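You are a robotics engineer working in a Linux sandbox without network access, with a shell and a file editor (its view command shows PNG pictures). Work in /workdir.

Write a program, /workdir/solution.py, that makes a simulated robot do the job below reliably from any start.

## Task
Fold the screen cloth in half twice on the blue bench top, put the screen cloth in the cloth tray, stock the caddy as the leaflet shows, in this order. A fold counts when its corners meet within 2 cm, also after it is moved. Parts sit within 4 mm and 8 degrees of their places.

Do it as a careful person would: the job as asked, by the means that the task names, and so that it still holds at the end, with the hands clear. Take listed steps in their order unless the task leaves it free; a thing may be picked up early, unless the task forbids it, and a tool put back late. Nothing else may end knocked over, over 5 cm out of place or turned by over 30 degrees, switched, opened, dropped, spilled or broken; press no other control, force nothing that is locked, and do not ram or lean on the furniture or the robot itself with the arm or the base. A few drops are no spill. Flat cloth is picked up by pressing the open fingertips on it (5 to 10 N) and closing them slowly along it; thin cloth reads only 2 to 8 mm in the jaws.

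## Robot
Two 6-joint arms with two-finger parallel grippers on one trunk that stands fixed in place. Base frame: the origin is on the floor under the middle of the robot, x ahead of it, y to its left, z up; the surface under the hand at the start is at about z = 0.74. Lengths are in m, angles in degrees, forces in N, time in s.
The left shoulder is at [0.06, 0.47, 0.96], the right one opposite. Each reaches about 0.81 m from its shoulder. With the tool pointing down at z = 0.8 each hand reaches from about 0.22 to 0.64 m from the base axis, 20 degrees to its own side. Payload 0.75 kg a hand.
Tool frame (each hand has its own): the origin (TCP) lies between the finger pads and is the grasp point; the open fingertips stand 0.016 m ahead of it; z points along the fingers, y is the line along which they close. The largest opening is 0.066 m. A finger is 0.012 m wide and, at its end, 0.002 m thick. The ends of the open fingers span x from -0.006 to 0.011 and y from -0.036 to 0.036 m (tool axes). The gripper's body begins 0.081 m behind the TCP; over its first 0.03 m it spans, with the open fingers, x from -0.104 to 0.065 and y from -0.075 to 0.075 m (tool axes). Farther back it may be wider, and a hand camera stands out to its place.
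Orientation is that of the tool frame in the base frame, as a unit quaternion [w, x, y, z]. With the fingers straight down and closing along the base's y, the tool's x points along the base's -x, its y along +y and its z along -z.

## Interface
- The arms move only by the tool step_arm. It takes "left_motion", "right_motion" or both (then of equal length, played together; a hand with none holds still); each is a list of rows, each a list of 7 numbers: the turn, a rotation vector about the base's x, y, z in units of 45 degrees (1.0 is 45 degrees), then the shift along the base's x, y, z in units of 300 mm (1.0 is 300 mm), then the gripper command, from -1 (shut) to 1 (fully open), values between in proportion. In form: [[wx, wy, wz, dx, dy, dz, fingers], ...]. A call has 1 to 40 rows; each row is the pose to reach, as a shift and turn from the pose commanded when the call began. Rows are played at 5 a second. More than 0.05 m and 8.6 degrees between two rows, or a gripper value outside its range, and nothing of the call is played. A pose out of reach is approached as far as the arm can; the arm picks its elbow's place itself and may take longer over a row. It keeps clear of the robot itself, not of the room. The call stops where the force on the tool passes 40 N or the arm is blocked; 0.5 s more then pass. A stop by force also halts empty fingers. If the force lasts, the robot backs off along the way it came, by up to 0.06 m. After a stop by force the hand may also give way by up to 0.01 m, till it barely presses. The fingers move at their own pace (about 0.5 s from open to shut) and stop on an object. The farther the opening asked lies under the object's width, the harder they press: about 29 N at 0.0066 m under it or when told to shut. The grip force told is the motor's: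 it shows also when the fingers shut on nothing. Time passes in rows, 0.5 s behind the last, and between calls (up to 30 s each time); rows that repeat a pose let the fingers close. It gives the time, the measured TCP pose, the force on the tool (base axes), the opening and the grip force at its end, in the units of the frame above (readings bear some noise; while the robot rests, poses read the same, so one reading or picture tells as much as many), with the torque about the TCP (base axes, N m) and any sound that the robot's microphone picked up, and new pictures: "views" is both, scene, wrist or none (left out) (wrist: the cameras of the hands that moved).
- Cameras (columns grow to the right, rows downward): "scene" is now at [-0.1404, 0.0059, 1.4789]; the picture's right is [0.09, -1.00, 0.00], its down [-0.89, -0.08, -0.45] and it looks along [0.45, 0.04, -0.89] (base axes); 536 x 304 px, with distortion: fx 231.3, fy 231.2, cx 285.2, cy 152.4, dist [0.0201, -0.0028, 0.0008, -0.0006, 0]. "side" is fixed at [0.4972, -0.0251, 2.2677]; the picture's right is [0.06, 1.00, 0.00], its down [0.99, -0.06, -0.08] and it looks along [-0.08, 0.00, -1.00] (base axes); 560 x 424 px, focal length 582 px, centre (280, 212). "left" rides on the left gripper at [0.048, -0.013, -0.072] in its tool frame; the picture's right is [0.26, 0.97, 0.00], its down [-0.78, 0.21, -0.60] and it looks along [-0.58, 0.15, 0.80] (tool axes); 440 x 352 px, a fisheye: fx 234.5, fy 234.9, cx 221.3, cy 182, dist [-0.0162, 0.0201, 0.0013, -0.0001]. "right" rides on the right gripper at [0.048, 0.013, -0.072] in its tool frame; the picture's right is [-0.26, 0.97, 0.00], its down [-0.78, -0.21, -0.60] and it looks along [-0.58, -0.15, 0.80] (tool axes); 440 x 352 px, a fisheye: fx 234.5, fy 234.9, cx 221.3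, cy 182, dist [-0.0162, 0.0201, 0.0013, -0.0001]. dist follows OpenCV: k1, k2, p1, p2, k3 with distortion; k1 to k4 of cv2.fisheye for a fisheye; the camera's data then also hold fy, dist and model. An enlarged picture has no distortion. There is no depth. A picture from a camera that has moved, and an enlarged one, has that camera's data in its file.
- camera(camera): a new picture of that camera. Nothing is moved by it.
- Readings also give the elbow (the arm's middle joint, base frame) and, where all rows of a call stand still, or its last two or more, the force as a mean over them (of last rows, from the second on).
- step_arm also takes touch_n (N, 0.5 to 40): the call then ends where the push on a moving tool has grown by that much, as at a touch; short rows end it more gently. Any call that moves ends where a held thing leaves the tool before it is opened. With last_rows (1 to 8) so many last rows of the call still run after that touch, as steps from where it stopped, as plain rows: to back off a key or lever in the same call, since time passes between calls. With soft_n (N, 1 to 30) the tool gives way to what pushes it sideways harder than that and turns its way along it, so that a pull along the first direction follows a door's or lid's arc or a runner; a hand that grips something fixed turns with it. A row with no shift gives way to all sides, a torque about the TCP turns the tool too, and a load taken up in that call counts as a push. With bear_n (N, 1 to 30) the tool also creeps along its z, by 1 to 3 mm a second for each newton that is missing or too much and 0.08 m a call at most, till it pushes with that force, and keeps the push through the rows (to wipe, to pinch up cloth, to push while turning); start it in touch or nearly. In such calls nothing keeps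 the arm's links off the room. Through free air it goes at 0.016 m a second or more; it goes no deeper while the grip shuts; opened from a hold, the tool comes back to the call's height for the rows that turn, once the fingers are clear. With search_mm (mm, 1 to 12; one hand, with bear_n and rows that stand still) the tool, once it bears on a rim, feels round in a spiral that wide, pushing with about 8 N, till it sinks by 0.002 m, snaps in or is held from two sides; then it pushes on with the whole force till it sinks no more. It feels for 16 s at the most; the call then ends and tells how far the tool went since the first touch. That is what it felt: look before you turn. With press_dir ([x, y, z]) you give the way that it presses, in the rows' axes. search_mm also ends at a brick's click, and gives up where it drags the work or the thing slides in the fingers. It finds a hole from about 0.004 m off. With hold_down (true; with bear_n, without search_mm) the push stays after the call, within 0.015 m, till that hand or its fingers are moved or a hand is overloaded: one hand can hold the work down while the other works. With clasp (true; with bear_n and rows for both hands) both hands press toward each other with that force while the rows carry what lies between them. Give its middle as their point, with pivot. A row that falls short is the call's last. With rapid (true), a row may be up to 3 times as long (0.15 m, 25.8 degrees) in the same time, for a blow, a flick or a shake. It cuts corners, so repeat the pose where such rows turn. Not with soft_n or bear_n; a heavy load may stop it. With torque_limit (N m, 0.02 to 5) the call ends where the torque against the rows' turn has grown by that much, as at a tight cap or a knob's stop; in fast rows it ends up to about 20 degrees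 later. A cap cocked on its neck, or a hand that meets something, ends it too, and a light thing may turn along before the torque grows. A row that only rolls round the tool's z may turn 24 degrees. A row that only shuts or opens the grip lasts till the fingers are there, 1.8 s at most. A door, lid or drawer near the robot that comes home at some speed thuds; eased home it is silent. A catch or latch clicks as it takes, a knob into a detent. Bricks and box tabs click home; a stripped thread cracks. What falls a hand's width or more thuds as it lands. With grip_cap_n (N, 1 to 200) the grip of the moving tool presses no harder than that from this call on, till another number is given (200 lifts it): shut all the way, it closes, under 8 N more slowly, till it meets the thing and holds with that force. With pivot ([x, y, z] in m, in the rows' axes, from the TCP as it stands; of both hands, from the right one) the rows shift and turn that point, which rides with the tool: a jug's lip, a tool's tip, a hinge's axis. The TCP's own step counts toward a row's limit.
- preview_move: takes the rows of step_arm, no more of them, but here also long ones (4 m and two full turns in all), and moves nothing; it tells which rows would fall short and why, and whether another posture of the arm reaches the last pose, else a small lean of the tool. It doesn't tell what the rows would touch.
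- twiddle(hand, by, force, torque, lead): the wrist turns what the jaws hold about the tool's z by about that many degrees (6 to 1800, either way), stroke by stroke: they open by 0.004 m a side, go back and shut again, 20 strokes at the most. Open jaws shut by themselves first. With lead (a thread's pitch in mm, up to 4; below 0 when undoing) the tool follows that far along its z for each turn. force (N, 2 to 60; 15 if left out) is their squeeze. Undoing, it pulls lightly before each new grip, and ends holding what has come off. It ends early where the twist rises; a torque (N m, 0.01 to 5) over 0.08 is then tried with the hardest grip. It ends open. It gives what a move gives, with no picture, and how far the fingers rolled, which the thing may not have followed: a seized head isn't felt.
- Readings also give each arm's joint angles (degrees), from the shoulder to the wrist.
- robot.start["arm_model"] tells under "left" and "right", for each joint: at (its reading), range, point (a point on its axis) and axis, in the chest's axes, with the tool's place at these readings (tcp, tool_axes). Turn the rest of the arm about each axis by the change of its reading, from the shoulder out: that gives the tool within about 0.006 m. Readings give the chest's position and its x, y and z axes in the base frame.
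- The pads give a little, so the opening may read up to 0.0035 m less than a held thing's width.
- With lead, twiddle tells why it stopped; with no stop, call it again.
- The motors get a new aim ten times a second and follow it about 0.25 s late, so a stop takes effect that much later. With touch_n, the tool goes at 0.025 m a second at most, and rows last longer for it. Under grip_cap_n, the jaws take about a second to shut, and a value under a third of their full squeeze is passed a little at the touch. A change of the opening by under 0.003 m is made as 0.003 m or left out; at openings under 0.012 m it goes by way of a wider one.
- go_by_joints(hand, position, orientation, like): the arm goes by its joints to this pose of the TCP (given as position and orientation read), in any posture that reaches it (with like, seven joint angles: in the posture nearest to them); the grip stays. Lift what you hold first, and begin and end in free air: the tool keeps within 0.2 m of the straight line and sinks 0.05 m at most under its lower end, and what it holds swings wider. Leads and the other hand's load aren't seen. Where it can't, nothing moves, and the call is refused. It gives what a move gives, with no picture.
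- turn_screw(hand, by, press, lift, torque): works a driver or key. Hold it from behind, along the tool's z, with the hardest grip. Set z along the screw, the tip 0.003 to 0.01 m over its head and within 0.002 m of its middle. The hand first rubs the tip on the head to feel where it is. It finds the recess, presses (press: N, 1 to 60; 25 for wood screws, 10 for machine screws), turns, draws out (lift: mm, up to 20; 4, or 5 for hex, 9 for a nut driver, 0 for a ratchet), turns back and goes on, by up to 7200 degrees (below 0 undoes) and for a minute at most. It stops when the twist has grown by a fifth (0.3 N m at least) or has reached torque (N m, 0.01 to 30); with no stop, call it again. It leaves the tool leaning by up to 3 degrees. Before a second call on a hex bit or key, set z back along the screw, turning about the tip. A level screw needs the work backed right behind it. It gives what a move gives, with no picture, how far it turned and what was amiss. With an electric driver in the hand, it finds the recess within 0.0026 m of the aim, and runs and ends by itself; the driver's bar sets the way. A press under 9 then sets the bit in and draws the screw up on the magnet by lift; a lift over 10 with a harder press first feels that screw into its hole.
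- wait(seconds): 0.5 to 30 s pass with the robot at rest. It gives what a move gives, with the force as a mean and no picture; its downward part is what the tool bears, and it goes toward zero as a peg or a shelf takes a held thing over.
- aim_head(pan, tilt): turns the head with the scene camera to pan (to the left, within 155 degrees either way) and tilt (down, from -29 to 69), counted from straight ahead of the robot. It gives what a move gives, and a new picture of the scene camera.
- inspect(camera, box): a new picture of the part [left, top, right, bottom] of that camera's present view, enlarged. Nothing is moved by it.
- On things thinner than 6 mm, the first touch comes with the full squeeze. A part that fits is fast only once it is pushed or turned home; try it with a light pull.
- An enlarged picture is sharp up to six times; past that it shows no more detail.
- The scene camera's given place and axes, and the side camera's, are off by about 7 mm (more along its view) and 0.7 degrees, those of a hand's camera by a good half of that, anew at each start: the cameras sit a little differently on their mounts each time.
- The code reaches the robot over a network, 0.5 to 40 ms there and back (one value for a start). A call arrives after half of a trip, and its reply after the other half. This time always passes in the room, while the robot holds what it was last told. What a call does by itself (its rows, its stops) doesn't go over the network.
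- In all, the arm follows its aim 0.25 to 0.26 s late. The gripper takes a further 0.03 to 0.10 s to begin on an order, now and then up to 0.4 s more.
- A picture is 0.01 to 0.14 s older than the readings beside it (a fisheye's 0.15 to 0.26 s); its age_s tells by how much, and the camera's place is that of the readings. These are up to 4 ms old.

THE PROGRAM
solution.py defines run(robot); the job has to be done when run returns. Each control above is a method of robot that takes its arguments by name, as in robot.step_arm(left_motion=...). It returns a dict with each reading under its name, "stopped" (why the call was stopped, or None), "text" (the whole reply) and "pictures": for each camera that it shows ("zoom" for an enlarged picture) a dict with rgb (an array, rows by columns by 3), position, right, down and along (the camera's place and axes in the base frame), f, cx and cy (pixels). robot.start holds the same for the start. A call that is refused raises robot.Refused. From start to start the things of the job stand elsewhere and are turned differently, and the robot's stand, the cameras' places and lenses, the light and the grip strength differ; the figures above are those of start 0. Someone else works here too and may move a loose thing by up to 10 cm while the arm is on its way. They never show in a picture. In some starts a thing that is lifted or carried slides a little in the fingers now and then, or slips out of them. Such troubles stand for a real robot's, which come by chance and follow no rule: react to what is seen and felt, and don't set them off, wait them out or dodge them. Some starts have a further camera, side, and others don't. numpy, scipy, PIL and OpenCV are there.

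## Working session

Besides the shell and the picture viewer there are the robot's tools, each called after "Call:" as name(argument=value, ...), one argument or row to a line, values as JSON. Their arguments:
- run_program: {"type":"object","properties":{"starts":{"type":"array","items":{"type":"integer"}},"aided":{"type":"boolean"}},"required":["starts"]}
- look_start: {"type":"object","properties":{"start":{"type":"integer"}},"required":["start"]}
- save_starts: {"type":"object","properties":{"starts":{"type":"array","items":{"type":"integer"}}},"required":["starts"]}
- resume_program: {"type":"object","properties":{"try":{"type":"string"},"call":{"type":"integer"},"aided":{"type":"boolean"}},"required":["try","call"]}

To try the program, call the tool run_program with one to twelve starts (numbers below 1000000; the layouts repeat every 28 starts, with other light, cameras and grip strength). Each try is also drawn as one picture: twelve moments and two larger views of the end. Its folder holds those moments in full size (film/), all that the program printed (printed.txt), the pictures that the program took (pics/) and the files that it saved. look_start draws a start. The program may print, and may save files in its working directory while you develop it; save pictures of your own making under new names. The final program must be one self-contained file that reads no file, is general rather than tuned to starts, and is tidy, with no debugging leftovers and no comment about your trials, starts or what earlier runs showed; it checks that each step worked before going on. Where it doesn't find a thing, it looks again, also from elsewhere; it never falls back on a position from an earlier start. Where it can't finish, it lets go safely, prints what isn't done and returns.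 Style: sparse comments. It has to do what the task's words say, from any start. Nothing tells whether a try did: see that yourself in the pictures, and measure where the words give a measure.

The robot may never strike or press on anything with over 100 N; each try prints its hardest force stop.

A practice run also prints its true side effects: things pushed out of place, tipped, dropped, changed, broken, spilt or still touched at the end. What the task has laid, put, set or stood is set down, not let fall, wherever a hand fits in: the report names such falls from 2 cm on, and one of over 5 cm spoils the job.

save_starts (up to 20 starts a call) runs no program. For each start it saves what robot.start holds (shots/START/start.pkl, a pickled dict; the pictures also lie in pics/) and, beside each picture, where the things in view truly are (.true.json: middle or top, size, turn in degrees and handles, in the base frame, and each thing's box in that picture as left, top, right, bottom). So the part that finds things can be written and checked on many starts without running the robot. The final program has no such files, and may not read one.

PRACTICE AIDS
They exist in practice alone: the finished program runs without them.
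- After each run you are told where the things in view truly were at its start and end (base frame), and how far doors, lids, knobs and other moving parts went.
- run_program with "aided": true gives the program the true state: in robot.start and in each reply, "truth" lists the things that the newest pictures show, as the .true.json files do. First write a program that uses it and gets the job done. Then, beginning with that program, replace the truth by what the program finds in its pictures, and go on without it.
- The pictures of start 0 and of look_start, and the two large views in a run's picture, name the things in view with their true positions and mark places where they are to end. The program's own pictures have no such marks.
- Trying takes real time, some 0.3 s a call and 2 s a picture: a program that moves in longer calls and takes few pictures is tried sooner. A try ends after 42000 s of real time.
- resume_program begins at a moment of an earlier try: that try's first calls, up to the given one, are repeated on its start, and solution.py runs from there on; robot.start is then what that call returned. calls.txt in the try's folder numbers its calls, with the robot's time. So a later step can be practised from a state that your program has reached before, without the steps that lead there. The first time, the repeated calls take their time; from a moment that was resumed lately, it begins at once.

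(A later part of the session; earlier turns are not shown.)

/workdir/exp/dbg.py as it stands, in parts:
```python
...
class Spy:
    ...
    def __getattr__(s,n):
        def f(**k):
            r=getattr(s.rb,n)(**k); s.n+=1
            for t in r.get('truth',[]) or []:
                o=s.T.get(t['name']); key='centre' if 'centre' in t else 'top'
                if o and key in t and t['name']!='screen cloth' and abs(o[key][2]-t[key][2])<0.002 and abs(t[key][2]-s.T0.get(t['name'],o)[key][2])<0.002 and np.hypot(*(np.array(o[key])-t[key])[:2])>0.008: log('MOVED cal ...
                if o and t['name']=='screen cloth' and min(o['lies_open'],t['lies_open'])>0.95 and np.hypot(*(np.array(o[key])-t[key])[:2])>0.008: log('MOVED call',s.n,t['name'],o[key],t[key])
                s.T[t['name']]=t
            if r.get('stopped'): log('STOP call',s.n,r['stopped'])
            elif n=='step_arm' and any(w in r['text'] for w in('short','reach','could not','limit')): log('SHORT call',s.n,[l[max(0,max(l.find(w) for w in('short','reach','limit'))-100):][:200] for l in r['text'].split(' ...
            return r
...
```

View /workdir/v/a.png

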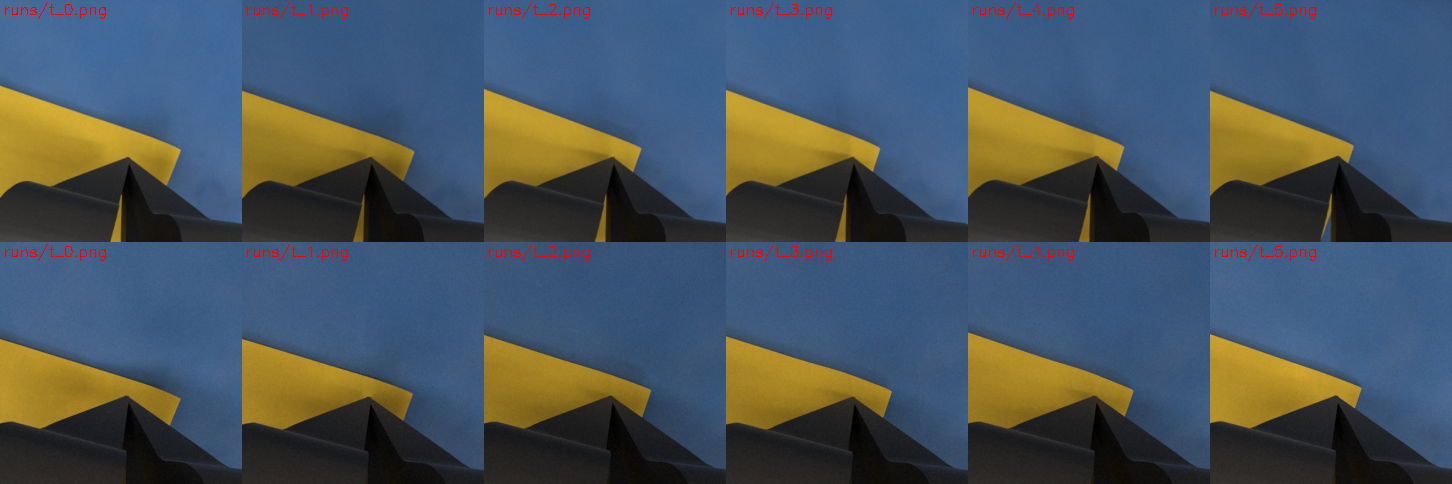

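```bash
cd /workdir; for f in runs/1{73,84,85,90}_*/log.txt; do echo ${f:14:3} $(sed -n '/^N down/,/^N pinch/p' $f | grep -E '^(N down|STOP|N pinch)' | sed 's/stopped in row/row/; s/ hand.*//; s/N down #//; s/N pinch #/| /; s/STOP call/S/' | tr '\n' ' ') $(grep -m1 '^C f1' $f | cut -d' ' -f4-9); done | sed 's/0\.00//g' | cut -c1-150
```

```text
364 58 [0.7 0.1] [-1. -2.3] | 60 [78, 24] [-0.6 -1. ] [-0.2 -1.9] -0.0 2.6 (2 10 1) (1 5 2)
365 44 [ 2. -0.4] [-0.3 1.2] | 50 [23, 26] [ 1.4 -0.9] [ 0.4 -0.5] 3.0 2.1 (3 6 1) (3 5 2)
366 44 [ 0.3 -0.9] [-1.6 -0.7] | 49 [25, 25] [ 0.5 -2.1] [-1.4 -2.2] -0.0 1.3 (2 8 1) (1 4 2)
367 45 [ 0.8 -0.2] [-1.2 -0.6] | 48 [27, 27] [ 1.1 -0.9] [-0.6 -0.3] -0.0 2.4 (4 4 1) (3 3 0)
368 60 [1.8 0. ] [ 1.2 -1.3] | 64 [26, 26] [ 1. -0.5] [ 4. -1.7] 19.5 4.3 (3 8 1) (1 3 2)
369 63 [-0.8 0.1] [-0.9 -0.4] S 65 row 4 (left | 72 [22, 24] [-2. -1.1] [-0.7 -0.9] -0.0 1.5 (2 12 1) (20 -7 1)
370 58 [0.5 1.4] [0.4 1.3] | 63 [25, 25] [0.4 0.5] [2.2 2.4] 9.0 1.5 (4 8 1) (3 5 2)
371 44 [ 0.1 -0.3] [-0.5 -0.4] | 46 [24, 24] [ 0.3 -1.3] [-0.1 -1.4] -0.0 3.1 (4 5 1) (3 4 2)
372 58 [ 0.7 -0.2] [-0.4 -0.1] | 61 [24, 24] [ 0.7 -1.3] [ 0.6 -4.1] 10.5 3.6 (4 3 2) (3 3 2)
373 45 [-0.2 0.5] [-1.6 -0.7] | 48 [24, 24] [ 0.1 -0. ] [-0.5 -0.6] -0.0 1.0 (3 5 1) (2 7 2)
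374 43 [ 0.4 -0.2] [-0.2 0.5] S 44 row 5 (left | 52 [23, 23] [ 0.5 -1.5] [-0. 0.5] 13.5 2.1 (4 7 1) (1 5 2)
375 45 [ 0.6 -0. ] [-0.6 0.3] | 50 [25, 25] [ 0.1 -0.5] [ 0.6 -2. ] 19.5 3.0 (2 7 1) (1 2 2)
376 44 [-1.2 -0.2] [-1.3 -0.8] | 46 [24, 24] [-2.1 1.2] [-1. -0.7] -0.0 1.2 (4 5 2) (3 6 2)
377 47 [1.9 0.6] [-0.1 -3.5] | 51 [25, 25] [ 1.5 -0.5] [ 1.1 -4. ] 30.0 4.9 (2 9 0) (1 2 2)
378 61 [ 0.6 -0.7] [-1.7 -0.4] | 64 [24, 24] [0.1 0.3] [-1.2 -1.7] 7.5 0.9 (4 5 2) (4 6 2)
379 46 [ 1.3 -1.1] [-1.4 -0.1] | 51 [23, 23] [-0. -1.6] [-1.9 -0.9] -0.0 1.3 (5 5 2) (4 8 2)
380 45 [ 0.4 -0. ] [-1.5 -0.9] S 48 row 5 (right | 49 [23, 23] [-0.4 0.5] [-1.3 -1.5] -0.0 1.5 (4 7 1) (4 8 2)
381 43 [-0.3 -0.3] [-1.8 -1.2] | 46 [24, 24] [-0.8 -0.6] [-1.2 0.2] -0.0 0.7 (5 5 2) (5 5 2)
382 61 [1.2 0.6] [ 2.8 -1.7] | 65 [26, 26] [ 1.1 -0.5] [ 5.3 -1.8] 22.5 5.0 (2 10 0) (2 2 2)
383 44 [ 1.7 -0.6] [-1.7 1.3] | 47 [23, 25] [ 0.5 -1.3] [-1. 0.3] 3.0 2.7 (4 8 1) (3 6 2)
384 43 [ 1.5 -0.1] [-0.6 -0.8] | 48 [23, 23] [ 1.5 -0.4] [0.3 0.4] -0.0 1.2 (4 6 1) (2 3 2)
385 64 [ 1. -0.3] [ 2.6 -0.8] | 69 [25, 25] [ 0.4 -1.5] [5.5 0.3] 31.5 3.0 (2 10 0) (1 3 2)
386 57 [-0.4 0.4] [-1. -0.4] | 59 [26, 26] [-1.8 1.6] [-0.4 0.1] -0.0 2.5 (6 4 2) (4 3 2)
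387 61 [1.1 1.1] [0.5 1.1] S 62 row 1 (left | 72 [24, 24] [ 0.4 -0.3] [1. 0.4] 9.0 1.8 (4 9 1) (1 2 2)
388 43 [ 1.4 -0.2] [0.9 0.6] S 44 row 1 (left | 53 [25, 24] [ 0.7 -0.6] [ 1.4 -1.2] 6.0 3.6 (2 6 1) (1 3 2)
390 44 [ 2.2 -0.8] [0.3 0.9] | 50 [25, 25] [ 1.5 -2.3] [ 1.1 -0.7] 6.0 3.8 (3 8 1) (2 2 2)
391 45 [ 0.1 -0.1] [-1.1 -1.5] | 47 [25, 25] [-0.2 0.3] [-0.2 -2.1] -0.0 2.0 (3 3 2) (2 3 1)
392 59 [ 2. -1.] [-0.6 -0.3] S 61 row 1 (left | 69 [25, 25] [ 1.4 -1.7] [ 0.5 -1.6] -0.0 1.4 (3 7 1) (3 6 2)
393 45 [ 1.5 -0.1] [-0.2 1.7] S 47 row 5 (left | 55 [22, 25] [ 0.6 -1.4] [0.3 0.9] 3.0 0.8 (4 5 1) (3 3 2)
394 45 [ 1.6 -1.2] [-1.6 -1.1] | 48 [24, 25] [ 1.3 -1.1] [-1. -1.1] -0.0 1.5 (3 5 1) (2 2 2)
395 43 [ 0.9 -0.8] [-1.8 -0.7] | 47 [26, 26] [ 0.3 -0.5] [-1. -0.8] -0.0 1.4 (4 7 1) (4 5 2)
396 58 [-0.5 0.6] [ 0.1 -1. ] | 62 [27, 27] [-1.3 1.2] [ 0.2 -2.8] 19.5 3.3 (3 5 1) (1 3 2)
397 59 [0.9 0.1] [-1. -0.2] | 63 [58, 54] [ 0.6 -1.7] [0.2 0. ] -0.0 2.2 (3 11 1) (1 3 2)
398 59 [0.4 0.2] [-0.1 1. ] | 63 [25, 25] [0.3 0.1] [2.1 2.6] 10.5 1.7 (4 9 1) (3 6 2)
399 44 [ 0.6 -0.1] [-0.9 -0.5] | 46 [25, 25] [-1.2 -0. ] [-1.2 -2.3] -0.0 1.3 (4 8 1) (1 5 2)
400 60 [ 0.9 -0.2] [-0. 0.4] | 64 [26, 26] [ 1. -0.8] [ 0.5 -0.8] 9.0 2.6 (4 9 0) (3 9 0)
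401 45 [ 1. -0.3] [-1.5 -0.2] | 51 [25, 25] [ 1. -0.6] [-1.2 -0.1] -0.0 -0.2 (4 3 2) (3 2 1)
402 44 [ 0.6 -1.2] [-0.3 0.7] | 50 [25, 23] [ 0.4 -1.3] [2.3 0.6] 13.5 2.6 (6 6 1) (3 4 2)
403 43 [1.3 0.3] [-0.8 -0.3] | 49 [23, 23] [1.3 0.3] [-0.2 -1.6] 19.5 2.8 (3 8 0) (3 7 1)
404 43 [ 2.2 -0.4] [-0.3 0. ] | 46 [24, 24] [ 2. -0.8] [1.1 1. ] -0.0 2.2 (5 7 1) (5 7 2)
405 45 [ 2.3 -0.9] [ 0.4 -3. ] S 52 row 5 (right | 53 [25, 24] [ 1. -1.4] [ 2.6 -5. ] 30.0 4.7 (5 2 2) (4 3 2)
406 60 [1. 0.1] [-0.2 1.9] | 64 [24, 24] [ 0.6 -0.3] [1.8 1.5] 7.5 2.3 (6 8 1) (5 9 2)
407 45 [ 0.5 -1.3] [-0.9 0. ] | 49 [25, 25] [ 0.3 -0.8] [ 0. -0.7] -0.0 1.1 (6 4 2) (5 4 2)
408 44 [ 1.2 -0.1] [-2.4 -0.9] | 46 [26, 26] [-0.1 -1.3] [-1. -0.4] -0.0 0.7 (6 6 1) (3 8 2)
409 43 [ 1.2 -0.8] [-1.4 -1.2] | 45 [26, 23] [-0.3 -1.2] [-0.9 -1.1] -0.0 2.1 (4 8 1) (3 3 2)
410 61 [1.1 0.2] [ 2.7 -2.6] S 62 row 2 (left | 72 [24, 65] [ 0.4 -0.9] [ 5.9 -6.8] 22.5 5.7 (20 7 0) (17 45 0)
411 44 [ 0.2 -0.4] [-2.7 -0.6] | 46 [25, 25] [-0.4 -1.7] [-2.4 -1. ] 3.0 1.6 (4 7 1) (3 4 2)
412 43 [ 0.8 -0.7] [-1.3 0.6] S 44 row 3 (left | 53 [24, 24] [-0.6 -0.2] [-1.5 0.6] -0.0 -0.4 (5 4 2) (4 2 2)
```

```bash
cd /workdir && wc -l src/*.py && cat src/f_cloth.py
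```

```text
  170 src/a_base.py
  284 src/b_rig.py
   53 src/c_room.py
  119 src/c_see.py
  250 src/c_things.py
  173 src/d_bench.py
  221 src/e_parts.py
  473 src/f_cloth.py
   51 src/g_run.py
 1794 total


HALF = CLOTH_SIDE / 2
EASY_REACH = 0.582
SPAN = CLOTH_SIDE - 0.036
LAYING = np.array([[0.112, 0.175], [0.106, 0.150], [0.08, 0.125], [-0.005, 0.068], [-0.045, 0.036], [-0.06, 0.03]])
INSET = 0.014
TRAY_FLOOR = 0.004
U, V = np.eye(2)


def tip_of(pose):
    return pose[:3] + axes(pose) @ [PAD_X, 0, TIP]


def incline(pose):
    return np.degrees(np.arccos(-axes(pose)[2, 2]))


def fingers_at(arm, xy, z, heading, tilt=0.0, lean=0.0, level=0.0):
    """The pose with the fingertips at a point, z over the bench; lean tips the wrist leftward.

    For more reach it is tilted by up to level degrees more, then inclined toward the shoulder.
    """
    inward = -toward(arm.outward(xy))
    way = -np.sign(inward @ toward(heading))
    for more in np.arange(0, 60, 1.5):
        R = axes([0, 0, 0, heading, tilt + way * min(more, level), 0])
        R = turn(at(left_of(inward) * np.radians(max(0, more - level)), 0)) @ turn(at(toward(heading) * -np.radians(lean), 0)) @ R
        tcp = at(xy, BENCH + z + 0.005 * abs(R[2, 0])) - R @ [PAD_X, 0, TIP]
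        if norm(tcp - R[:, 2] * arm.hand_length - arm.shoulder) < EASY_REACH:
            break
    return pose_of(tcp, R)


def hanging(rig, frame, t, z, span=SPAN):
    """Both hands at the ends of the cloth's middle line, which runs along u."""
    return {hand: fingers_at(rig.arms[hand], frame.xy(side * span / 2, t), z, frame.angle + 90 + 90 * side,
                             level=45 if z < 0.04 and frame.angle > 45 else 18 * (side > 0)) for hand, side in zip(HANDS, (1, -1))}


def closed_corner(rig, frame, s, t, z):
    return fingers_at(rig.arms["right"], frame.xy(s, t), z, frame.angle, lean=-26)


def open_corner(rig, frame, s, t, z, lean=0.0):
    return fingers_at(rig.arms["left"], frame.xy(s, t), z, frame.angle - 90, 22, lean, 18)


def across(rig, frame, s, t, z, lean=0.0):
    return fingers_at(rig.arms["left"], frame.xy(s, t), z, frame.angle + 90, 0, -lean, 35)


def overhead(rig, frame, s, t, z):
    """The left hand over a point, with its camera on one of the packet's open sides."""
    arm, xy = rig.arms["left"], frame.xy(s, t)
    return fingers_at(arm, xy, z, min(frame.angle - np.array([90, 180]), key=lambda heading: abs(wrap(heading - arm.outward(xy)))))


def together(rig, stations, gaps=None, **options):
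    return rig.move({hand: [station[hand] for station in stations] for hand in stations[0]}, gaps, **options)


def drawn_back(frame):
    """How far the strip is drawn toward the robot before it is turned over."""
    return np.clip(frame.xy(-0.132, -0.06)[0] - 0.245, 0, 0.09)


def strip_work(rig, frame):
    """The hands' poses in making a strip and folding it: hand, opening, the incline that does no harm, poses."""
    lays, back = [hanging(rig, frame, t, z) for t, z in LAYING[[1, -1]]], drawn_back(frame)
    return (("left", 0.04, 30, [lay["left"] for lay in lays]), ("right", 0.01, 36, [lay["right"] for lay in lays]),
            ("right", 0.02, 36, [closed_corner(rig, frame, s, -0.06, z) for s, z in ((-0.132, 0.014), (-0.112 - back, 0.06), (0.05 - back, 0.06), (0.11 - back, 0.02))]),
            ("left", 0.044, 26, [open_corner(rig, frame, s, 0.045, z) for s, z in ((-0.133, 0), (-0.112 - back, 0.06), (0.12 - back, 0))]),
            ("left", 0.04, 10, [across(rig, frame, s - back, t, 0) for s, t in ((0.15, 0.06), (0.02, 0.01))]))


def strip_points(frame, open_edge=0.075):
    return at(frame.xy(*block([-HALF, -0.08, 0], [HALF, open_edge, 0], 0.02)[:, :2].T), CLOTH_Z)


def strip_merit(rig, frame, solids, edge):
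    """The least clearance of cloth and hands, less a toll for long reaches."""
    outline = strip_points(frame)
    room = [clearance(outline, solids) + 0.012, outline[:, 0].min() - edge + 0.015]
    if min(room) < 0.005:
        return min(room) - 1
    toll, work = 0.3 * max(0, -clearance(strip_points(frame, LAYING[0, 0] + 0.02), solids)), strip_work(rig, frame)
    for hand, gap, harmless, poses in work:
        room.append(clearance(swept(hand, poses, gap), solids))
        toll += max(0, max(map(incline, poses)) - harmless) ** 2 * 3e-5 + max(0, max(map(rig.arms[hand].stretch, poses)) - EASY_REACH)
    return min(*room, 0.02) - toll - 4e-5 * work[0][3][-1][5] ** 2


def plan_strip(rig, near, solids, edge):
    def merit(place):
        return strip_merit(rig, Frame(place[:2], place[2]), solids, edge)
    places = block([0.4, near[1] - 0.06, 0], [0.49, near[1] + 0.09, 0], 0.03)
    found = [max((place + [0, 0, angle] for place in places), key=merit) for angle in (0, 15)]
    for step in (0.015, 0.008, 0.004):
        changes = block([-1] * 3, [1] * 3, 1) * [step, step, 400 * step]
        found = [max(place + changes, key=merit) for place in found]
    best = max(found, key=merit)
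    return Frame(best[:2], best[2]), merit(best)


def middle_line(corners):
    """The line to fold along, u pointing to the left, and its length."""
    left, right = corners[:2].mean(0), corners[2:].mean(0)
    return Frame((left + right) / 2 - 0.001 * left_of(unit(left - right)), bearing(left - right)), norm(left - right)


def slide_caddy(rig, bench, needed, pin):
    """Takes the caddy by the web between two holes and draws it off the needed points, while the left hand pins the cloth."""
    def room(shift):
        caddy = caddy_at(bench.caddy + [*shift, 0])
        return min([clearance(needed, [caddy])] + [caddy.distance(foot) - part.radius + 0.01 for part, foot in bench.parts.items()])
    if bench.caddy_drawn:
        raise Failed("the cloth is caught under the caddy")
    arm, shift = rig.arms["right"], max(0.025 * toward(np.arange(0, 360, 15)), key=room)
    web = min(bench.caddy[:2] + spun([[-0.088, -0.002], [0.087, -0.002]], bench.caddy[2]), key=lambda xy: norm(needed[:, :2] - xy).min())
    heading = min(bench.caddy[2] + np.array([0, 180]), key=lambda heading: abs(wrap(heading - arm.outward(web))))
    start, end = (fingers_at(arm, xy, CADDY_TOP - BENCH - 0.011, heading) for xy in (web, web + shift))
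    go(rig, {"left": raised(pin, 0.12)}, {"left": 0.04})
    touch_down(rig, {"left": pin}, 0.04, 14)
    travel(rig, start, TRAVEL, {"right": 0.06})
    if rig.move({"right": [raised(start, 0.025), start]}, pace=0.01):
        rig.grip({"right": 0.0}, rows=3, rest=2, grip_cap_n=GRIP)
        note("web", rig.gap("right") * 1000, shift * 1000)
        rig.move({"right": [raised(start, 0.012), raised(end, 0.012)]}, pace=0.004)
        note("slid", (rig.pose("right") - end)[:3] * 1000, rig.reading["right_force"], rig.reading["left_force"])
        note("look", "right")
        rig.move({"right": raised(end, -0.001)}, pace=0.004)
    bench.caddy_drawn = True
    release(rig, 0.055)
    park(rig, "left")
    bench.survey()


def make_room(rig, bench, corners):
    """Plans where the strip will lie; None if things stood in the way and had to be set aside."""
    line, length = middle_line(corners)
    pinch = swept("right", [hanging(rig, line, 0, z, length - 0.036)["right"] for z in (0, 0.03, 0.06)], 0.04)
    spread = at(line.xy(*block([-HALF, -HALF, 0], [HALF, HALF, 0], 0.005)[:, :2].T), CLOTH_Z)
    if clearance(np.vstack([pinch, spread]), [caddy_at(bench.caddy)]) < 0.003:
        return slide_caddy(rig, bench, np.vstack([pinch, spread]), hanging(rig, line, 0, 0.001, length - 0.08)["left"])
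    blocking = [part for part, foot in bench.parts.items() if clearance(pinch, part.solids(foot)) < 0.009]
    backdrop = [Backdrop(rig.whole)]
    frame, merit = plan_strip(rig, line.origin, bench.solids(blocking) + backdrop, bench.edge)
    if merit < 0.004:
        frame, merit = plan_strip(rig, line.origin, bench.solids(PARTS) + backdrop, bench.edge)
    needed = np.vstack([pinch, strip_points(frame)] + [swept(hand, poses, gap) for hand, gap, _, poses in strip_work(rig, frame)])
    blocking = [part for part, foot in bench.parts.items() if clearance(needed, part.solids(foot)) < 0.004 or part in blocking]
    note("plan", frame.origin * 1000, frame.angle, merit * 1000, [part.name for part in blocking])
    for part in blocking:
        Errand(bench, part).persist(Errand.set_aside, np.vstack([needed, spread]))
    return None if blocking else frame


def rim_in(view, frame, ground=blue, height=0.0):
    points, normals = rim_on_bench(view, *cloth_rim(view, ground), CLOTH_Z + height)
    return frame.local(points), spun(normals, -frame.angle)


def edge_near(rim, place, out, width=0.025):
    """How far the rim that faces the way out lies beyond a place; None if it is not seen."""
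    points, normals = rim
    beyond, aside = (points - place) @ out, cross2(points - place, np.array(out))
    good = (normals @ out > 0.75) & (np.abs(aside) < width) & (np.abs(beyond) < 0.05)
    return np.median(beyond[good]) if good.sum() > 5 else None


def corner_near(rim, place, along):
    """The open corner near a place, at the end of the cloth that faces the way along; None if it is not seen."""
    corner = np.array(place, float)
    for _ in range(2):
        end, side = edge_near(rim, corner - 0.022 * V, along, 0.018), edge_near(rim, corner - 0.025 * along, V, 0.02)
        corner += (end or 0) * along + (side or 0) * V
    return None if end is None or side is None else corner


def touch_down(rig, poses, gap, force):
    go(rig, {hand: [raised(pose, 0.028), raised(pose, 0.008)] for hand, pose in poses.items()}, dict.fromkeys(poses, gap), pace=0.008)
    return rig.press(poses, force)


def pinch_line(rig, line, length, gap=0.04, force=8, slack=0.01):
    """Pinches the cloth near both ends of a line and lifts it a little; gives the span to carry it by."""
    poses, empty = hanging(rig, line, 0, 0.001, length - 0.036), HANDS
    for _ in range(4):
        touch_down(rig, {hand: poses[hand] for hand in empty}, gap, force)
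        note("down", *[line.local(tip_of(rig.pose(hand))) * 1000 - [side * (length - 0.036) * 500, 0] for hand, side in zip(HANDS, (1, -1))])
        for hand in empty:
            for rows in (6, 2, 1):
                if rig.gap(hand) > gap / 2:
                    rig.press({hand: poses[hand]}, force - 1)
                if rig.grip({hand: 0.0}, rows=rows, rest=2, grip_cap_n=20):
                    break
        note("pinch", [rig.gap(hand) for hand in HANDS], *[line.local(tip_of(rig.pose(hand))) * 1000 - [side * (length - 0.036) * 500, 0] for hand, side in zip(HANDS, (1, -1))], poses["right"][4], (tip_of(rig.pose("right"))[2] - BENCH) * 1000)
        if min(map(rig.gap, HANDS)) > 0.001:
            span = norm(tip_of(rig.pose("left")) - tip_of(rig.pose("right"))) - slack
            together(rig, [hanging(rig, line, 0, z, span + less) for z, less in ((0.005, 0.4 * slack), (0.012, 0), (0.025, 0))], pace=0.008)
            if min(map(rig.gap, HANDS)) > 0.001:
                return span
            together(rig, [hanging(rig, line, 0, 0.005, span + slack)], pace=0.008)
        empty = [hand for hand in HANDS if rig.gap(hand) <= 0.001]
        go(rig, {hand: raised(poses[hand], 0.02) for hand in empty}, dict.fromkeys(empty, gap), pace=0.008, grip_cap_n=200)
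    raise Failed("the cloth could not be pinched")


def take_cloth(rig, bench):
    """Gets hold of the spread cloth by its middle line; gives that line, the span and the place for the strip."""
    for _ in range(5):
        scene = see_cloth(rig)
        frame = make_room(rig, bench, corners_in(rig, scene))
        if frame is None:
            park(rig, "right")
            continue
        line, length = middle_line(corners_in(rig, scene))
        together(rig, [hanging(rig, line, 0, 0.16, CLOTH_SIDE)], dict.fromkeys(HANDS, 0.04), rest=2)
        if not has_moved(rig, scene, rig.zoom(around(line.origin, 0.25))):
            for hand in HANDS:
                match_rim(rig, rig.wrist(hand), scene)
            line, length = middle_line(corners_in(rig, scene))
            together(rig, [hanging(rig, line, 0, z, length - 0.036) for z in (0.12, 0.035)], pace=0.02)
            if not has_moved(rig, scene, rig.zoom(around(line.origin, 0.25))):
                return line, pinch_line(rig, line, length), frame
        park(rig, *HANDS)
        bench.see_tray()
        bench.survey()
        park(rig, "right")
    raise Failed("the cloth does not stay in its place")


def lay_strip(rig, line, span, frame):
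    """Lets the cloth hang in half, turns it and lays it down; the right hand keeps its hold."""
    top, over = LAYING[0, 1], Frame(frame.xy(0, LAYING[0, 0]), frame.angle)
    together(rig, [hanging(rig, line, 0, z, span) for z in (0.045, 0.1, top)], pace=0.015)
    together(rig, [hanging(rig, between(line, over, k), 0, top, span) for k in np.linspace(0.125, 1, 8)], pace=0.02, rest=6)
    note("hang", over)
    stations = [hanging(rig, frame, t, z, span) for t, z in LAYING[1:]]
    t, z = LAYING[-1]
    stations[-1]["right"] = closed_corner(rig, frame, -span / 2, t, z)
    together(rig, stations, pace=0.012)
    note("laid", [rig.gap(hand) for hand in HANDS])
    rig.grip({"left": 0.03}, rows=2, rest=1, grip_cap_n=200)
    rig.move({"left": raised(rig.pose("left"), 0.04), "right": closed_corner(rig, frame, -span / 2 - 0.004, t - 0.004, 0.013)}, pace=0.008)
    go(rig, {"left": [hanging(rig, frame, 0.12, 0.15, 0.2)["left"], open_corner(rig, frame, -0.07, 0.17, 0.16)]})


def close_by(rig, way, gap, shift, roll=0.0, lead=0.0, force=20, till=0.0):
    """Closes the left hand while it moves along way, so that its rear finger pushes the cloth's edge."""
    steps = []
    for part in np.r_[np.linspace(0.1, 1, 10), 1, 1]:
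        tip = at(-left_of(way), 0) * roll * part
        steps.append([*tip, *(at(way * (shift * part + lead * min(1, 3 * part)), 0) + np.cross(np.radians(tip), TIP * UP)), gap + (till - gap) * part])
    if not rig.push({"left": steps}, grip_cap_n=force):
        rig.grip({"left": till}, rest=2)


def straddle(rig, frame, posture, edge, t, out, gap, lean, force, outside=0.005):
    """Sets the left hand down with one finger on the cloth and the other just beyond its end, which faces out along u."""
    s = edge + out * (outside - gap / 2)
    for _ in range(3):
        touch_down(rig, {"left": posture(rig, frame, s, t, 0.002, out * lean)}, gap, force)
        rig.grip({"left": gap}, rest=1)
        pose = rig.pose("left")
        finger = max((frame.local(pose[:3] + axes(pose) @ [0.008, side * rig.gap("left") / 2, TIP]) for side in (-1, 1)), key=lambda at_: out * at_[0])
        beyond = edge_near(rim_in(rig.wrist("left"), frame), finger, out * U, 0.02)
        note("land", (finger - [edge, t]) * 1000, beyond and beyond * 1000, (tip_of(pose)[2] - BENCH) * 1000, pose[5])
        if beyond is None or abs(beyond + outside) < 0.0055:
            break
        s += out * (beyond + outside)
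        rig.move({"left": raised(pose, 0.025)}, pace=0.012)


def take_open_corner(rig, frame, corner, gap=0.04, loose=0.013):
    """Pinches both layers at the strip's near end, with the left hand; gives that corner."""
    for _ in range(3):
        go(rig, {"left": open_corner(rig, frame, corner[0] + 0.015, corner[1] - 0.005, 0.05)}, {"left": gap}, rest=2, grip_cap_n=200)
        seen = corner_near(rim_in(rig.wrist("left"), frame), corner, -U)
        corner = corner if seen is None else seen
        note("near", corner * 1000)
        note("save", "strip", None, frame, corner)
        straddle(rig, frame, open_corner, corner[0], corner[1] - INSET, -1, gap, 2.7, 8)
        close_by(rig, frame.u, gap, (gap - loose) / 2, lead=0.004, till=loose)
        note("cloth", frame, "f1", rig.gap("left") * 1000)
        pose = raised(rig.pose("left"), 0.003)
        rig.move({"left": pose}, pace=0.002)
        rig.move({"left": pose - [*0.003 * frame.u, 0, 0, 0, 0]}, {"left": 0.0}, pace=0.002, rest=3)
        note("closed", rig.gap("left") * 1000)
        for _ in range(2):
            if rig.gap("left") > 0.0075:
                rig.grip({"left": rig.gap("left") + 0.006}, rest=1)
                rig.grip({"left": 0.0}, rest=2, grip_cap_n=200)
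                note("again", rig.gap("left") * 1000)
        if rig.gap("left") > 0.0015:
            return corner
    raise Failed("the strip's end could not be pinched")


def shake_off(rig, hand, depth):
    """As long as cloth clings to a pad, the open hand goes down again and works its jaws."""
    gap, high = rig.gap(hand), rig.pose(hand)
    pads = np.array([[[PAD_X, side * (gap / 2 - 0.005), z] for z in np.linspace(-0.004, 0.004, 9)] for side in (-1, 1)])
    for _ in range(3):
        view = rig.wrist(hand)
        covered = sample(yellow(view.rgb).astype(np.float32), view.pixel(view.tool[0] + pads @ view.tool[1].T)).mean(1)
        note("cling", covered)
        if covered.max() < 0.7:
            return
        rig.move({hand: raised(high, -depth)}, pace=0.01)
        for opening in (0.004, gap):
            rig.grip({hand: opening}, rest=1)
        rig.move({hand: high}, pace=0.015)


def fold_strip(rig, frame):
    """Takes the strip's near end by both corners and lays it on the far end; gives the packet's open corner."""
    rim = rim_in(rig.zoom(around(frame.origin, 0.2)), frame)
    near, far = (corner_near(rim, [way * HALF, 0.07], way * U) for way in (-1, 1))
    note("cloth", frame, "f1", near, far, [edge_near(rim, [s, -0.075], -V, 0.03) for s in (-0.05, 0.11)])
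    if near is None or far is None:
        raise Failed("the folded strip is not to be seen")
    held, back = frame.local(tip_of(rig.pose("right"))), drawn_back(frame)
    near = take_open_corner(rig, frame, near)
    t, ahead = near[1] - INSET, frame.local(tip_of(rig.pose("left")))[0] - held[0]

    def both(s, z, ahead, aside=0.0):
        return {"left": open_corner(rig, frame, s + ahead, t + aside, z), "right": closed_corner(rig, frame, s, held[1] + 0.004 + aside, z)}
    together(rig, [both(held[0] + 0.005, 0.03, ahead), both(held[0] - back + 0.02, 0.06, ahead + 0.004)], pace=0.01, rest=2)
    note("look", "left")
    note("cloth", frame, "take", rig.gap("left") * 1000, back * 1000)
    far[0] -= max(0, back - 0.012)
    aside = far[1] - near[1]
    together(rig, [both(far[0] - s, z, ahead, aside * share) for s, z, share in ((0.22, 0.08, 0.3), (0.16, 0.088, 0.6), (0.115, 0.072, 0.9))],
             pace=0.012, rest=2)
    seen = corner_near(rim_in(rig.wrist("left"), frame), far, U)
    note("cloth", frame, "far", far, seen)
    far = far if seen is None else seen
    aside = far[1] - near[1] - 0.003
    end = far[0] - 0.052 + 0.4 * aside
    together(rig, [both(end - s, z, 0.012, aside) for s, z in ((0.045, 0.062), (0.015, 0.034), (0, 0.015))], pace=0.012)
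    rig.move({"left": both(end, 0.012, 0.015, aside)["left"]}, pace=0.004)
    for gap, force in ((0.006, 200), (0.0, 3)):
        rig.grip({"right": gap}, rest=2, grip_cap_n=force)
    for s, z, more, pace in ((0.008, 0.012, 0.022, 0.004), (0.03, 0.012, 0.02, 0.006), (0.034, 0.055, 0.02, 0.015)):
        together(rig, [both(end + s, z, more, aside)], {"left": 0.03, "right": 0.024}, pace=pace, grip_cap_n=200)
    shake_off(rig, "right", 0.043)
    go(rig, {"right": [closed_corner(rig, frame, end - 0.02, held[1] - 0.03, 0.13), PARK["right"]]})
    return far


def flatten(rig, frame, floor, corner, sweep=0.0):
    """Presses down a corner that curls up, after a low sweep toward it."""
    def finger(back, height):
        return overhead(rig, frame, *(corner - 0.004 - back * np.array([1, 0.4])), floor + height)
    go(rig, {"left": finger(sweep, 0.05)}, {"left": 0.0})
    go(rig, {"left": [finger(sweep, 0.028), finger(0.9 * sweep, 0.014), finger(0, 0.011)]}, pace=0.006)
    rig.press({"left": finger(0, 0.005)}, 4)
    go(rig, {"left": raised(rig.pose("left"), 0.04)}, pace=0.012)
    note("cloth", frame, "tap")


def trailing(packet, goal, share):
    """The packet's frame on its way to the goal, drawn crease first, so that its open end follows without skidding."""
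    ahead, aside = goal.local(packet.xy(0.074)) - [0.074, 0]
    points = np.array([packet.xy(0.074), packet.xy(0.074 - max(0.06, 0.85 * aside)), goal.xy(0.074 + min(ahead, 0.18)), goal.xy(0.074)])
    while len(points) > 2:
        points = points[:-1] + share * np.diff(points, axis=0)
    way = points[0] - points[1]
    return Frame(points[0] - share * way - 0.074 * unit(way), bearing(way))


def lay_in_tray(rig, bench, frame, corner):
    """Takes the packet by its last crease and draws it into the tray; gives its frame there."""
    gap, t = 0.04, corner[1] - 0.065
    go(rig, {"left": across(rig, frame, corner[0] - 0.138, t, 0.06)}, {"left": gap}, rest=2)
    crease = corner[0] - 0.146 - (edge_near(rim_in(rig.wrist("left"), frame), [corner[0] - 0.146, t], -U, 0.02) or 0)
    note("crease", (crease - corner[0]) * 1000)
    straddle(rig, frame, across, crease, t, -1, gap, 5, 5, 0.009)
    note("cloth", frame, "land")
    close_by(rig, frame.u, gap, 0.02, 1, 0.006, 10)
    packet, goal = Frame(frame.xy(*corner - 0.074), frame.angle), Frame(bench.tray.xy(0, 0.022), bench.tray.angle - 90)
    hold = packet.local(tip_of(rig.pose("left")))
    note("cloth", frame, "hold", hold, rig.gap("left") * 1000)
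    frames = [trailing(packet, goal, share) for share in np.linspace(0, 1, 21)]
    gone = np.cumsum(norm(np.diff([f.xy(*hold) for f in frames], axis=0)))
    heights = np.minimum(np.interp(gone, [0, 0.015, 0.04, 0.1, 0.2], [0.008, 0.025, 0.037, 0.046, 0.052]),
                         np.interp(gone[-1] - gone, [0, 0.04, 0.08], [0.021, 0.043, 0.052]))
    poses = [across(rig, f, hold[0] + 0.4 * max(0, z - 0.02), hold[1], z, min(38, 12 + 1200 * way)) for f, way, z in zip(frames[1:], gone, heights)]
    rig.move({"left": poses[:9]}, pace=0.012)
    note("cloth", frames[9], "mid", rig.gap("left") * 1000)
    rig.move({"left": poses[9:]}, pace=0.012)
    note("cloth", goal, "down", rig.gap("left") * 1000)
    rig.grip({"left": 0.02}, rows=2, rest=1, grip_cap_n=200)
    go(rig, {"left": [across(rig, goal, hold[0] - s, hold[1], z, 38) for s, z in ((0.022, 0.028), (0.035, 0.07))]}, {"left": 0.036}, pace=0.008)
    return goal


def layer_corners(view, frame, z, corner, step=0.00025):
    """How far the whole cloth reaches near a corner, and its top layer, which ends at the first sharp line."""
    places = corner + np.stack(np.meshgrid(*[np.arange(-0.05, 0.03, step)] * 2), -1)
    rgb = sample(view.rgb, view.pixel(at(frame.xy(places[..., 0], places[..., 1]), BENCH + z)))
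    light, cloth, sharp = np.log(rgb[..., :2].sum(-1) + 20), grown(grown(yellow(blur(rgb, 2)), -2), 2), 0
    for angle in range(0, 180, 12):
        a, b = np.moveaxis(spun(np.stack(np.meshgrid(*[np.arange(-14, 15)] * 2), -1), angle), -1, 0)
        kernel = a * np.exp(-a * a / 3.5 - b * b / 72)
        sharp = np.maximum(sharp, np.abs(cv2.filter2D(light - blur(light, 5), -1, 2 * kernel / np.abs(kernel).sum())))
    if cloth.mean() < 0.03:
        return None
    top = places[grown(largest(grown(cloth & (sharp < max(0.025, 3 * np.median(sharp[cloth]))), -5)), 5)]
    cloth = places[cloth]
    return cloth[cloth.sum(1) > cloth.sum(1).max() - 0.014].max(0) - 0.001, top[top.sum(1).argmax()] + 0.0025


def see_corners(rig, frame, floor, corner):
    """The packet's open corner and that of its top layer, seen from outside."""
    for _ in range(3):
        s, t = frame.local(frame.xy(*corner + 0.028) + 0.048 * toward(overhead(rig, frame, *corner, 0)[3]))
        go(rig, {"left": overhead(rig, frame, s, t, floor + 0.062)}, {"left": FULL_GAP}, rest=2)
        view = rig.wrist("left")
        pixels = view.pixel(at(frame.xy(*around(corner - 0.01, 0.04)[:, :2].T), BENCH + floor + 0.014)).clip(0, view.size - 1)
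        found = layer_corners(rig.wrist("left", np.r_[pixels.min(0), pixels.max(0)]), frame, floor + 0.014, corner)
        if found is not None and np.abs(found[0] - corner).max() < 0.022:
            return found
        corner = corner - 0.03 if found is None else found[0]
    raise Failed("the folded cloth's corner is not to be seen")


def draw_top(rig, frame, floor, corner, top):
    """Pinches the top layer alone at its corner and lays that on the others, following them as they slide."""
    def fingers(s, t, z):
        return {"left": across(rig, frame, s, t - 0.022, floor + z, 2)}

    def lower_end():
        return edge_near(rim_in(rig.wrist("left"), frame, pale if floor else blue, floor + 0.004), corner - 0.036 * V, U, 0.014)
    gap = 0.038
    s, t = top[0] + 0.004 - gap / 2, top[1]
    go(rig, fingers(s, t, 0.05), {"left": gap})
    touch_down(rig, fingers(s, t, 0.004), gap, 3)
    before = lower_end()
    close_by(rig, -frame.u, gap, 0.018)
    rig.move(fingers(frame.local(tip_of(rig.pose("left")))[0], t, 0.022), pace=0.005)
    note("cloth", frame, "pinched", rig.gap("left") * 1000)
    for z in (0.02, 0.018, 0.011):
        now = lower_end()
        s, t = corner[0] - 0.034 + (0 if None in (before, now) else now - before), corner[1] + 0.001
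        note("cloth", frame, "slid", [before, now])
        rig.move(fingers(s, t, z), pace=0.005)
    rig.move(fingers(s + 0.012, t, 0.012), {"left": 0.024}, pace=0.003, grip_cap_n=200)
    together(rig, [fingers(s + 0.022, t, 0.013), fingers(s + 0.022, t, 0.05)], pace=0.006)


def even_up(rig, frame, floor, corner, overhang=None):
    """Lays the top layer's corner flat on the others; gives the open corner, its overhang, and whether the layers meet.

    The third layer may overhang the lower two and hide them; where that is not given, corner tells where they end.
    """
    rim, top = see_corners(rig, frame, floor, corner)
    note("cloth", frame, "first", rim, top - rim)
    for last in (False, False, True):
        flatten(rig, frame, floor, top)
        rim, top = see_corners(rig, frame, floor, rim)
        if overhang is None:
            overhang = np.clip(rim[0] - corner[0], 0, 0.014)
        goal = rim - [0.7 * overhang, 0.003]
        note("cloth", frame, "seen", rim, top - rim, overhang * 1000, norm(top - goal) * 1000)
        if norm(top - goal) < 0.014 or last:
            return rim, overhang, norm(top - goal) < 0.016
        draw_top(rig, frame, floor, goal, top)
        rim, top = see_corners(rig, frame, floor, rim)
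        note("cloth", frame, "drawn", rim, top - rim)
```

```bash
cd /workdir && cat tools/mk.sh && cat tools/final.py && cat exp/e63.py && cat exp/e65.py && cat exp/e66.py && cat exp/e51.py
```

```text
#!/bin/sh
cd /workdir; cat src/[a-g]_*.py exp/dbg.py exp/h1.py "$@" > solution.py; python3 tools/lint.py
import glob,re,sys
src=''.join(open(f).read() for f in sorted(glob.glob('/workdir/src/[a-g]_*.py')))
src=''.join(l for l in src.splitlines(True) if not re.match(r'\s*note\(',l))
open(sys.argv[1] if len(sys.argv)>1 else '/workdir/solution.py','w').write(src)
def lay_strip(rig, line, span, frame):
    top, over = LAYING[0, 1], Frame(frame.xy(0, LAYING[0, 0]), frame.angle)
    together(rig, [hanging(rig, line, 0, z, span) for z in (0.045, 0.1, top)], pace=0.015)
    together(rig, [hanging(rig, between(line, over, k), 0, top, span) for k in np.linspace(0.125, 1, 8)], pace=0.02, rest=6)
    note("hang", over)
    stations = [hanging(rig, frame, t, z, span) for t, z in LAYING[1:]]
    t, z = LAYING[-1]
    stations[-1]["right"] = closed_corner(rig, frame, -span / 2, t, z)
    if START%2:
        stations += [dict(hanging(rig, frame, tt, zz, span),right=closed_corner(rig, frame, -span / 2, t-0.002, zr)) for tt,zz,zr in ((-0.066,0.014,0.02),(-0.056,0.026,0.02))]
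    together(rig, stations, pace=0.012)
    note("laid", [rig.gap(hand) for hand in HANDS])
    rig.grip({"left": 0.03}, rows=2, rest=1, grip_cap_n=200)
    rig.move({"left": raised(rig.pose("left"), 0.04), "right": closed_corner(rig, frame, -span / 2, t, 0.013)}, pace=0.008)
    go(rig, {"left": [hanging(rig, frame, 0.12, 0.15, 0.2)["left"], open_corner(rig, frame, -0.07, 0.17, 0.16)]})
FROM='113' if START<348 else '184' if START<388 else '185' if START<401 else '190'
RUN=int(os.getcwd().split('/')[-1].split('_')[0])
if 'v' in A: A=dict(A,**A['v'][((RUN-A['base'])//A.get('n',3))%len(A['v'])])
def tips(rig,tag):
    v=rig.wrist('left'); p=v.pixel(tip_of(rig.pose('left'))); h=75
    z=rig.wrist('left',[p[0]-h*1.25,p[1]-h*1.1,p[0]+h*1.25,p[1]+h*.9]); cv2.imwrite('t_%s.png'%tag,z.rgb[...,::-1].astype(np.uint8))
def run(robot):
    rig,bench,frame,corner=restore(robot,'strip'); gap=A.get('gap',0.04); inset=A.get('inset',0.014); loose=A.get('loose',0.013)
    def tell(tag):
        rig.zoom(around(frame.xy(0.0),0.2)); Q=tc(rig)[[3,0,1,2]]; L=np.c_[frame.local(world(rig)(Q)),Q[:,2]-0.741]; p=rig.pose('left'); g=rig.gap('left')
        s=frame.local(tip_of(p)); log(tag,mm([L[1]-L[0],L[2]-L[3],L[0,:2],L[3]]),'rear %.1f gap %.1f z %.1f'%((s[0]-g/2)*1000,g*1000,(tip_of(p)[2]-BENCH)*1000))
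        tips(rig,tag)
    held, back = frame.local(tip_of(rig.pose("right"))), drawn_back(frame)
    for k in '12':
        straddle(rig, frame, open_corner, corner[0], corner[1] - inset, -1, gap, A.get('lean',2.7), A.get('force',8),A.get('outside',0.005)); tell(k+'0')
        close_by(rig, frame.u, gap, (gap - loose) / 2, lead=A.get('lead',0.004), till=loose)
        pose = raised(rig.pose("left"), A.get('rise',0.003))
        rig.move({"left": pose}, pace=0.002)
        rig.move({"left": pose + [*A.get('shift',-0.003) * frame.u, 0, 0, 0, 0]}, {"left": 0.0}, pace=0.002, rest=3); tell(k+'b')
        pose=rig.pose('left'); s,t=frame.local(tip_of(pose))
        rig.move({'left':open_corner(rig,frame,s+0.005,t,0.028)},pace=0.01,rest=2); tell(k+'c')
        if k=='2': break
        rig.move({'left':open_corner(rig,frame,s+0.002,t,0.008)},pace=0.008)
        rig.move({'left':open_corner(rig,frame,s-0.012,t,0.008)},{'left':gap},pace=0.004,grip_cap_n=200)
        go(rig, {"left": open_corner(rig, frame, corner[0] + 0.015, corner[1] - 0.005, 0.05)}, rest=2); tell('up')
        seen = corner_near(rim_in(rig.wrist("left"), frame), corner, -U); log('seen',corner*1000,seen); corner=corner if seen is None else seen
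        inset=A.get('inset2',inset)
FROM='113' if START<348 else '184' if START<388 else '185' if START<401 else '190'
def tips(rig,tag):
    v=rig.wrist('left'); p=v.pixel(tip_of(rig.pose('left'))); h=95
    z=rig.wrist('left',[p[0]-h*1.25,max(0,p[1]-h*1.3),p[0]+h*1.25,p[1]+h*.7]); cv2.imwrite('t_%s.png'%tag,z.rgb[...,::-1].astype(np.uint8))
def run(robot):
    rig,bench,frame,corner=restore(robot,'strip')
    def tell(tag):
        rig.zoom(around(frame.xy(0.0),0.2)); Q=tc(rig)[[3,0,1,2]]; L=np.c_[frame.local(world(rig)(Q)),Q[:,2]-0.741]; p=rig.pose('left'); g=rig.gap('left')
        s=frame.local(tip_of(p)); log(tag,mm([L[1]-L[0],L[2]-L[3],L[0,:2],L[3]]),mm([s]),'z %.1f'%((tip_of(p)[2]-BENCH)*1000),p[3:].round())
        tips(rig,tag)
    F=lambda t,z,s=0.13:hanging(rig,frame,t,z,2*s)['left']
    go(rig,{'left':[open_corner(rig, frame, -0.07, 0.17, 0.16),hanging(rig, frame, 0.12, 0.15, 0.2)["left"],F(-0.05,0.08),F(-0.05,0.025)]},{'left':0.0},rest=2); tell('0')
    go(rig,{'left':[F(-0.045,0.008),F(-0.062,0.007)]},pace=0.005); tell('1')
    go(rig,{'left':[F(-0.075,0.006)]},pace=0.004); tell('2')
    rig.press({'left':F(-0.075,0.002)},4); tell('3')
    rig.push({'left':[[0,0,0,*at(-frame.v*0.002*k,0),0] for k in (1,2,3,4,5,5)]}); tell('4')
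    go(rig,{'left':raised(rig.pose('left'),0.02)},pace=0.008,rest=2); tell('5')
_dc=do_cloth
def do_cloth(rig,bench,undone):
    try: _dc(rig,bench,undone)
    except Failed as e: note("FAILED",e)
    undone[:]=['x']; raise Failed('end')
```

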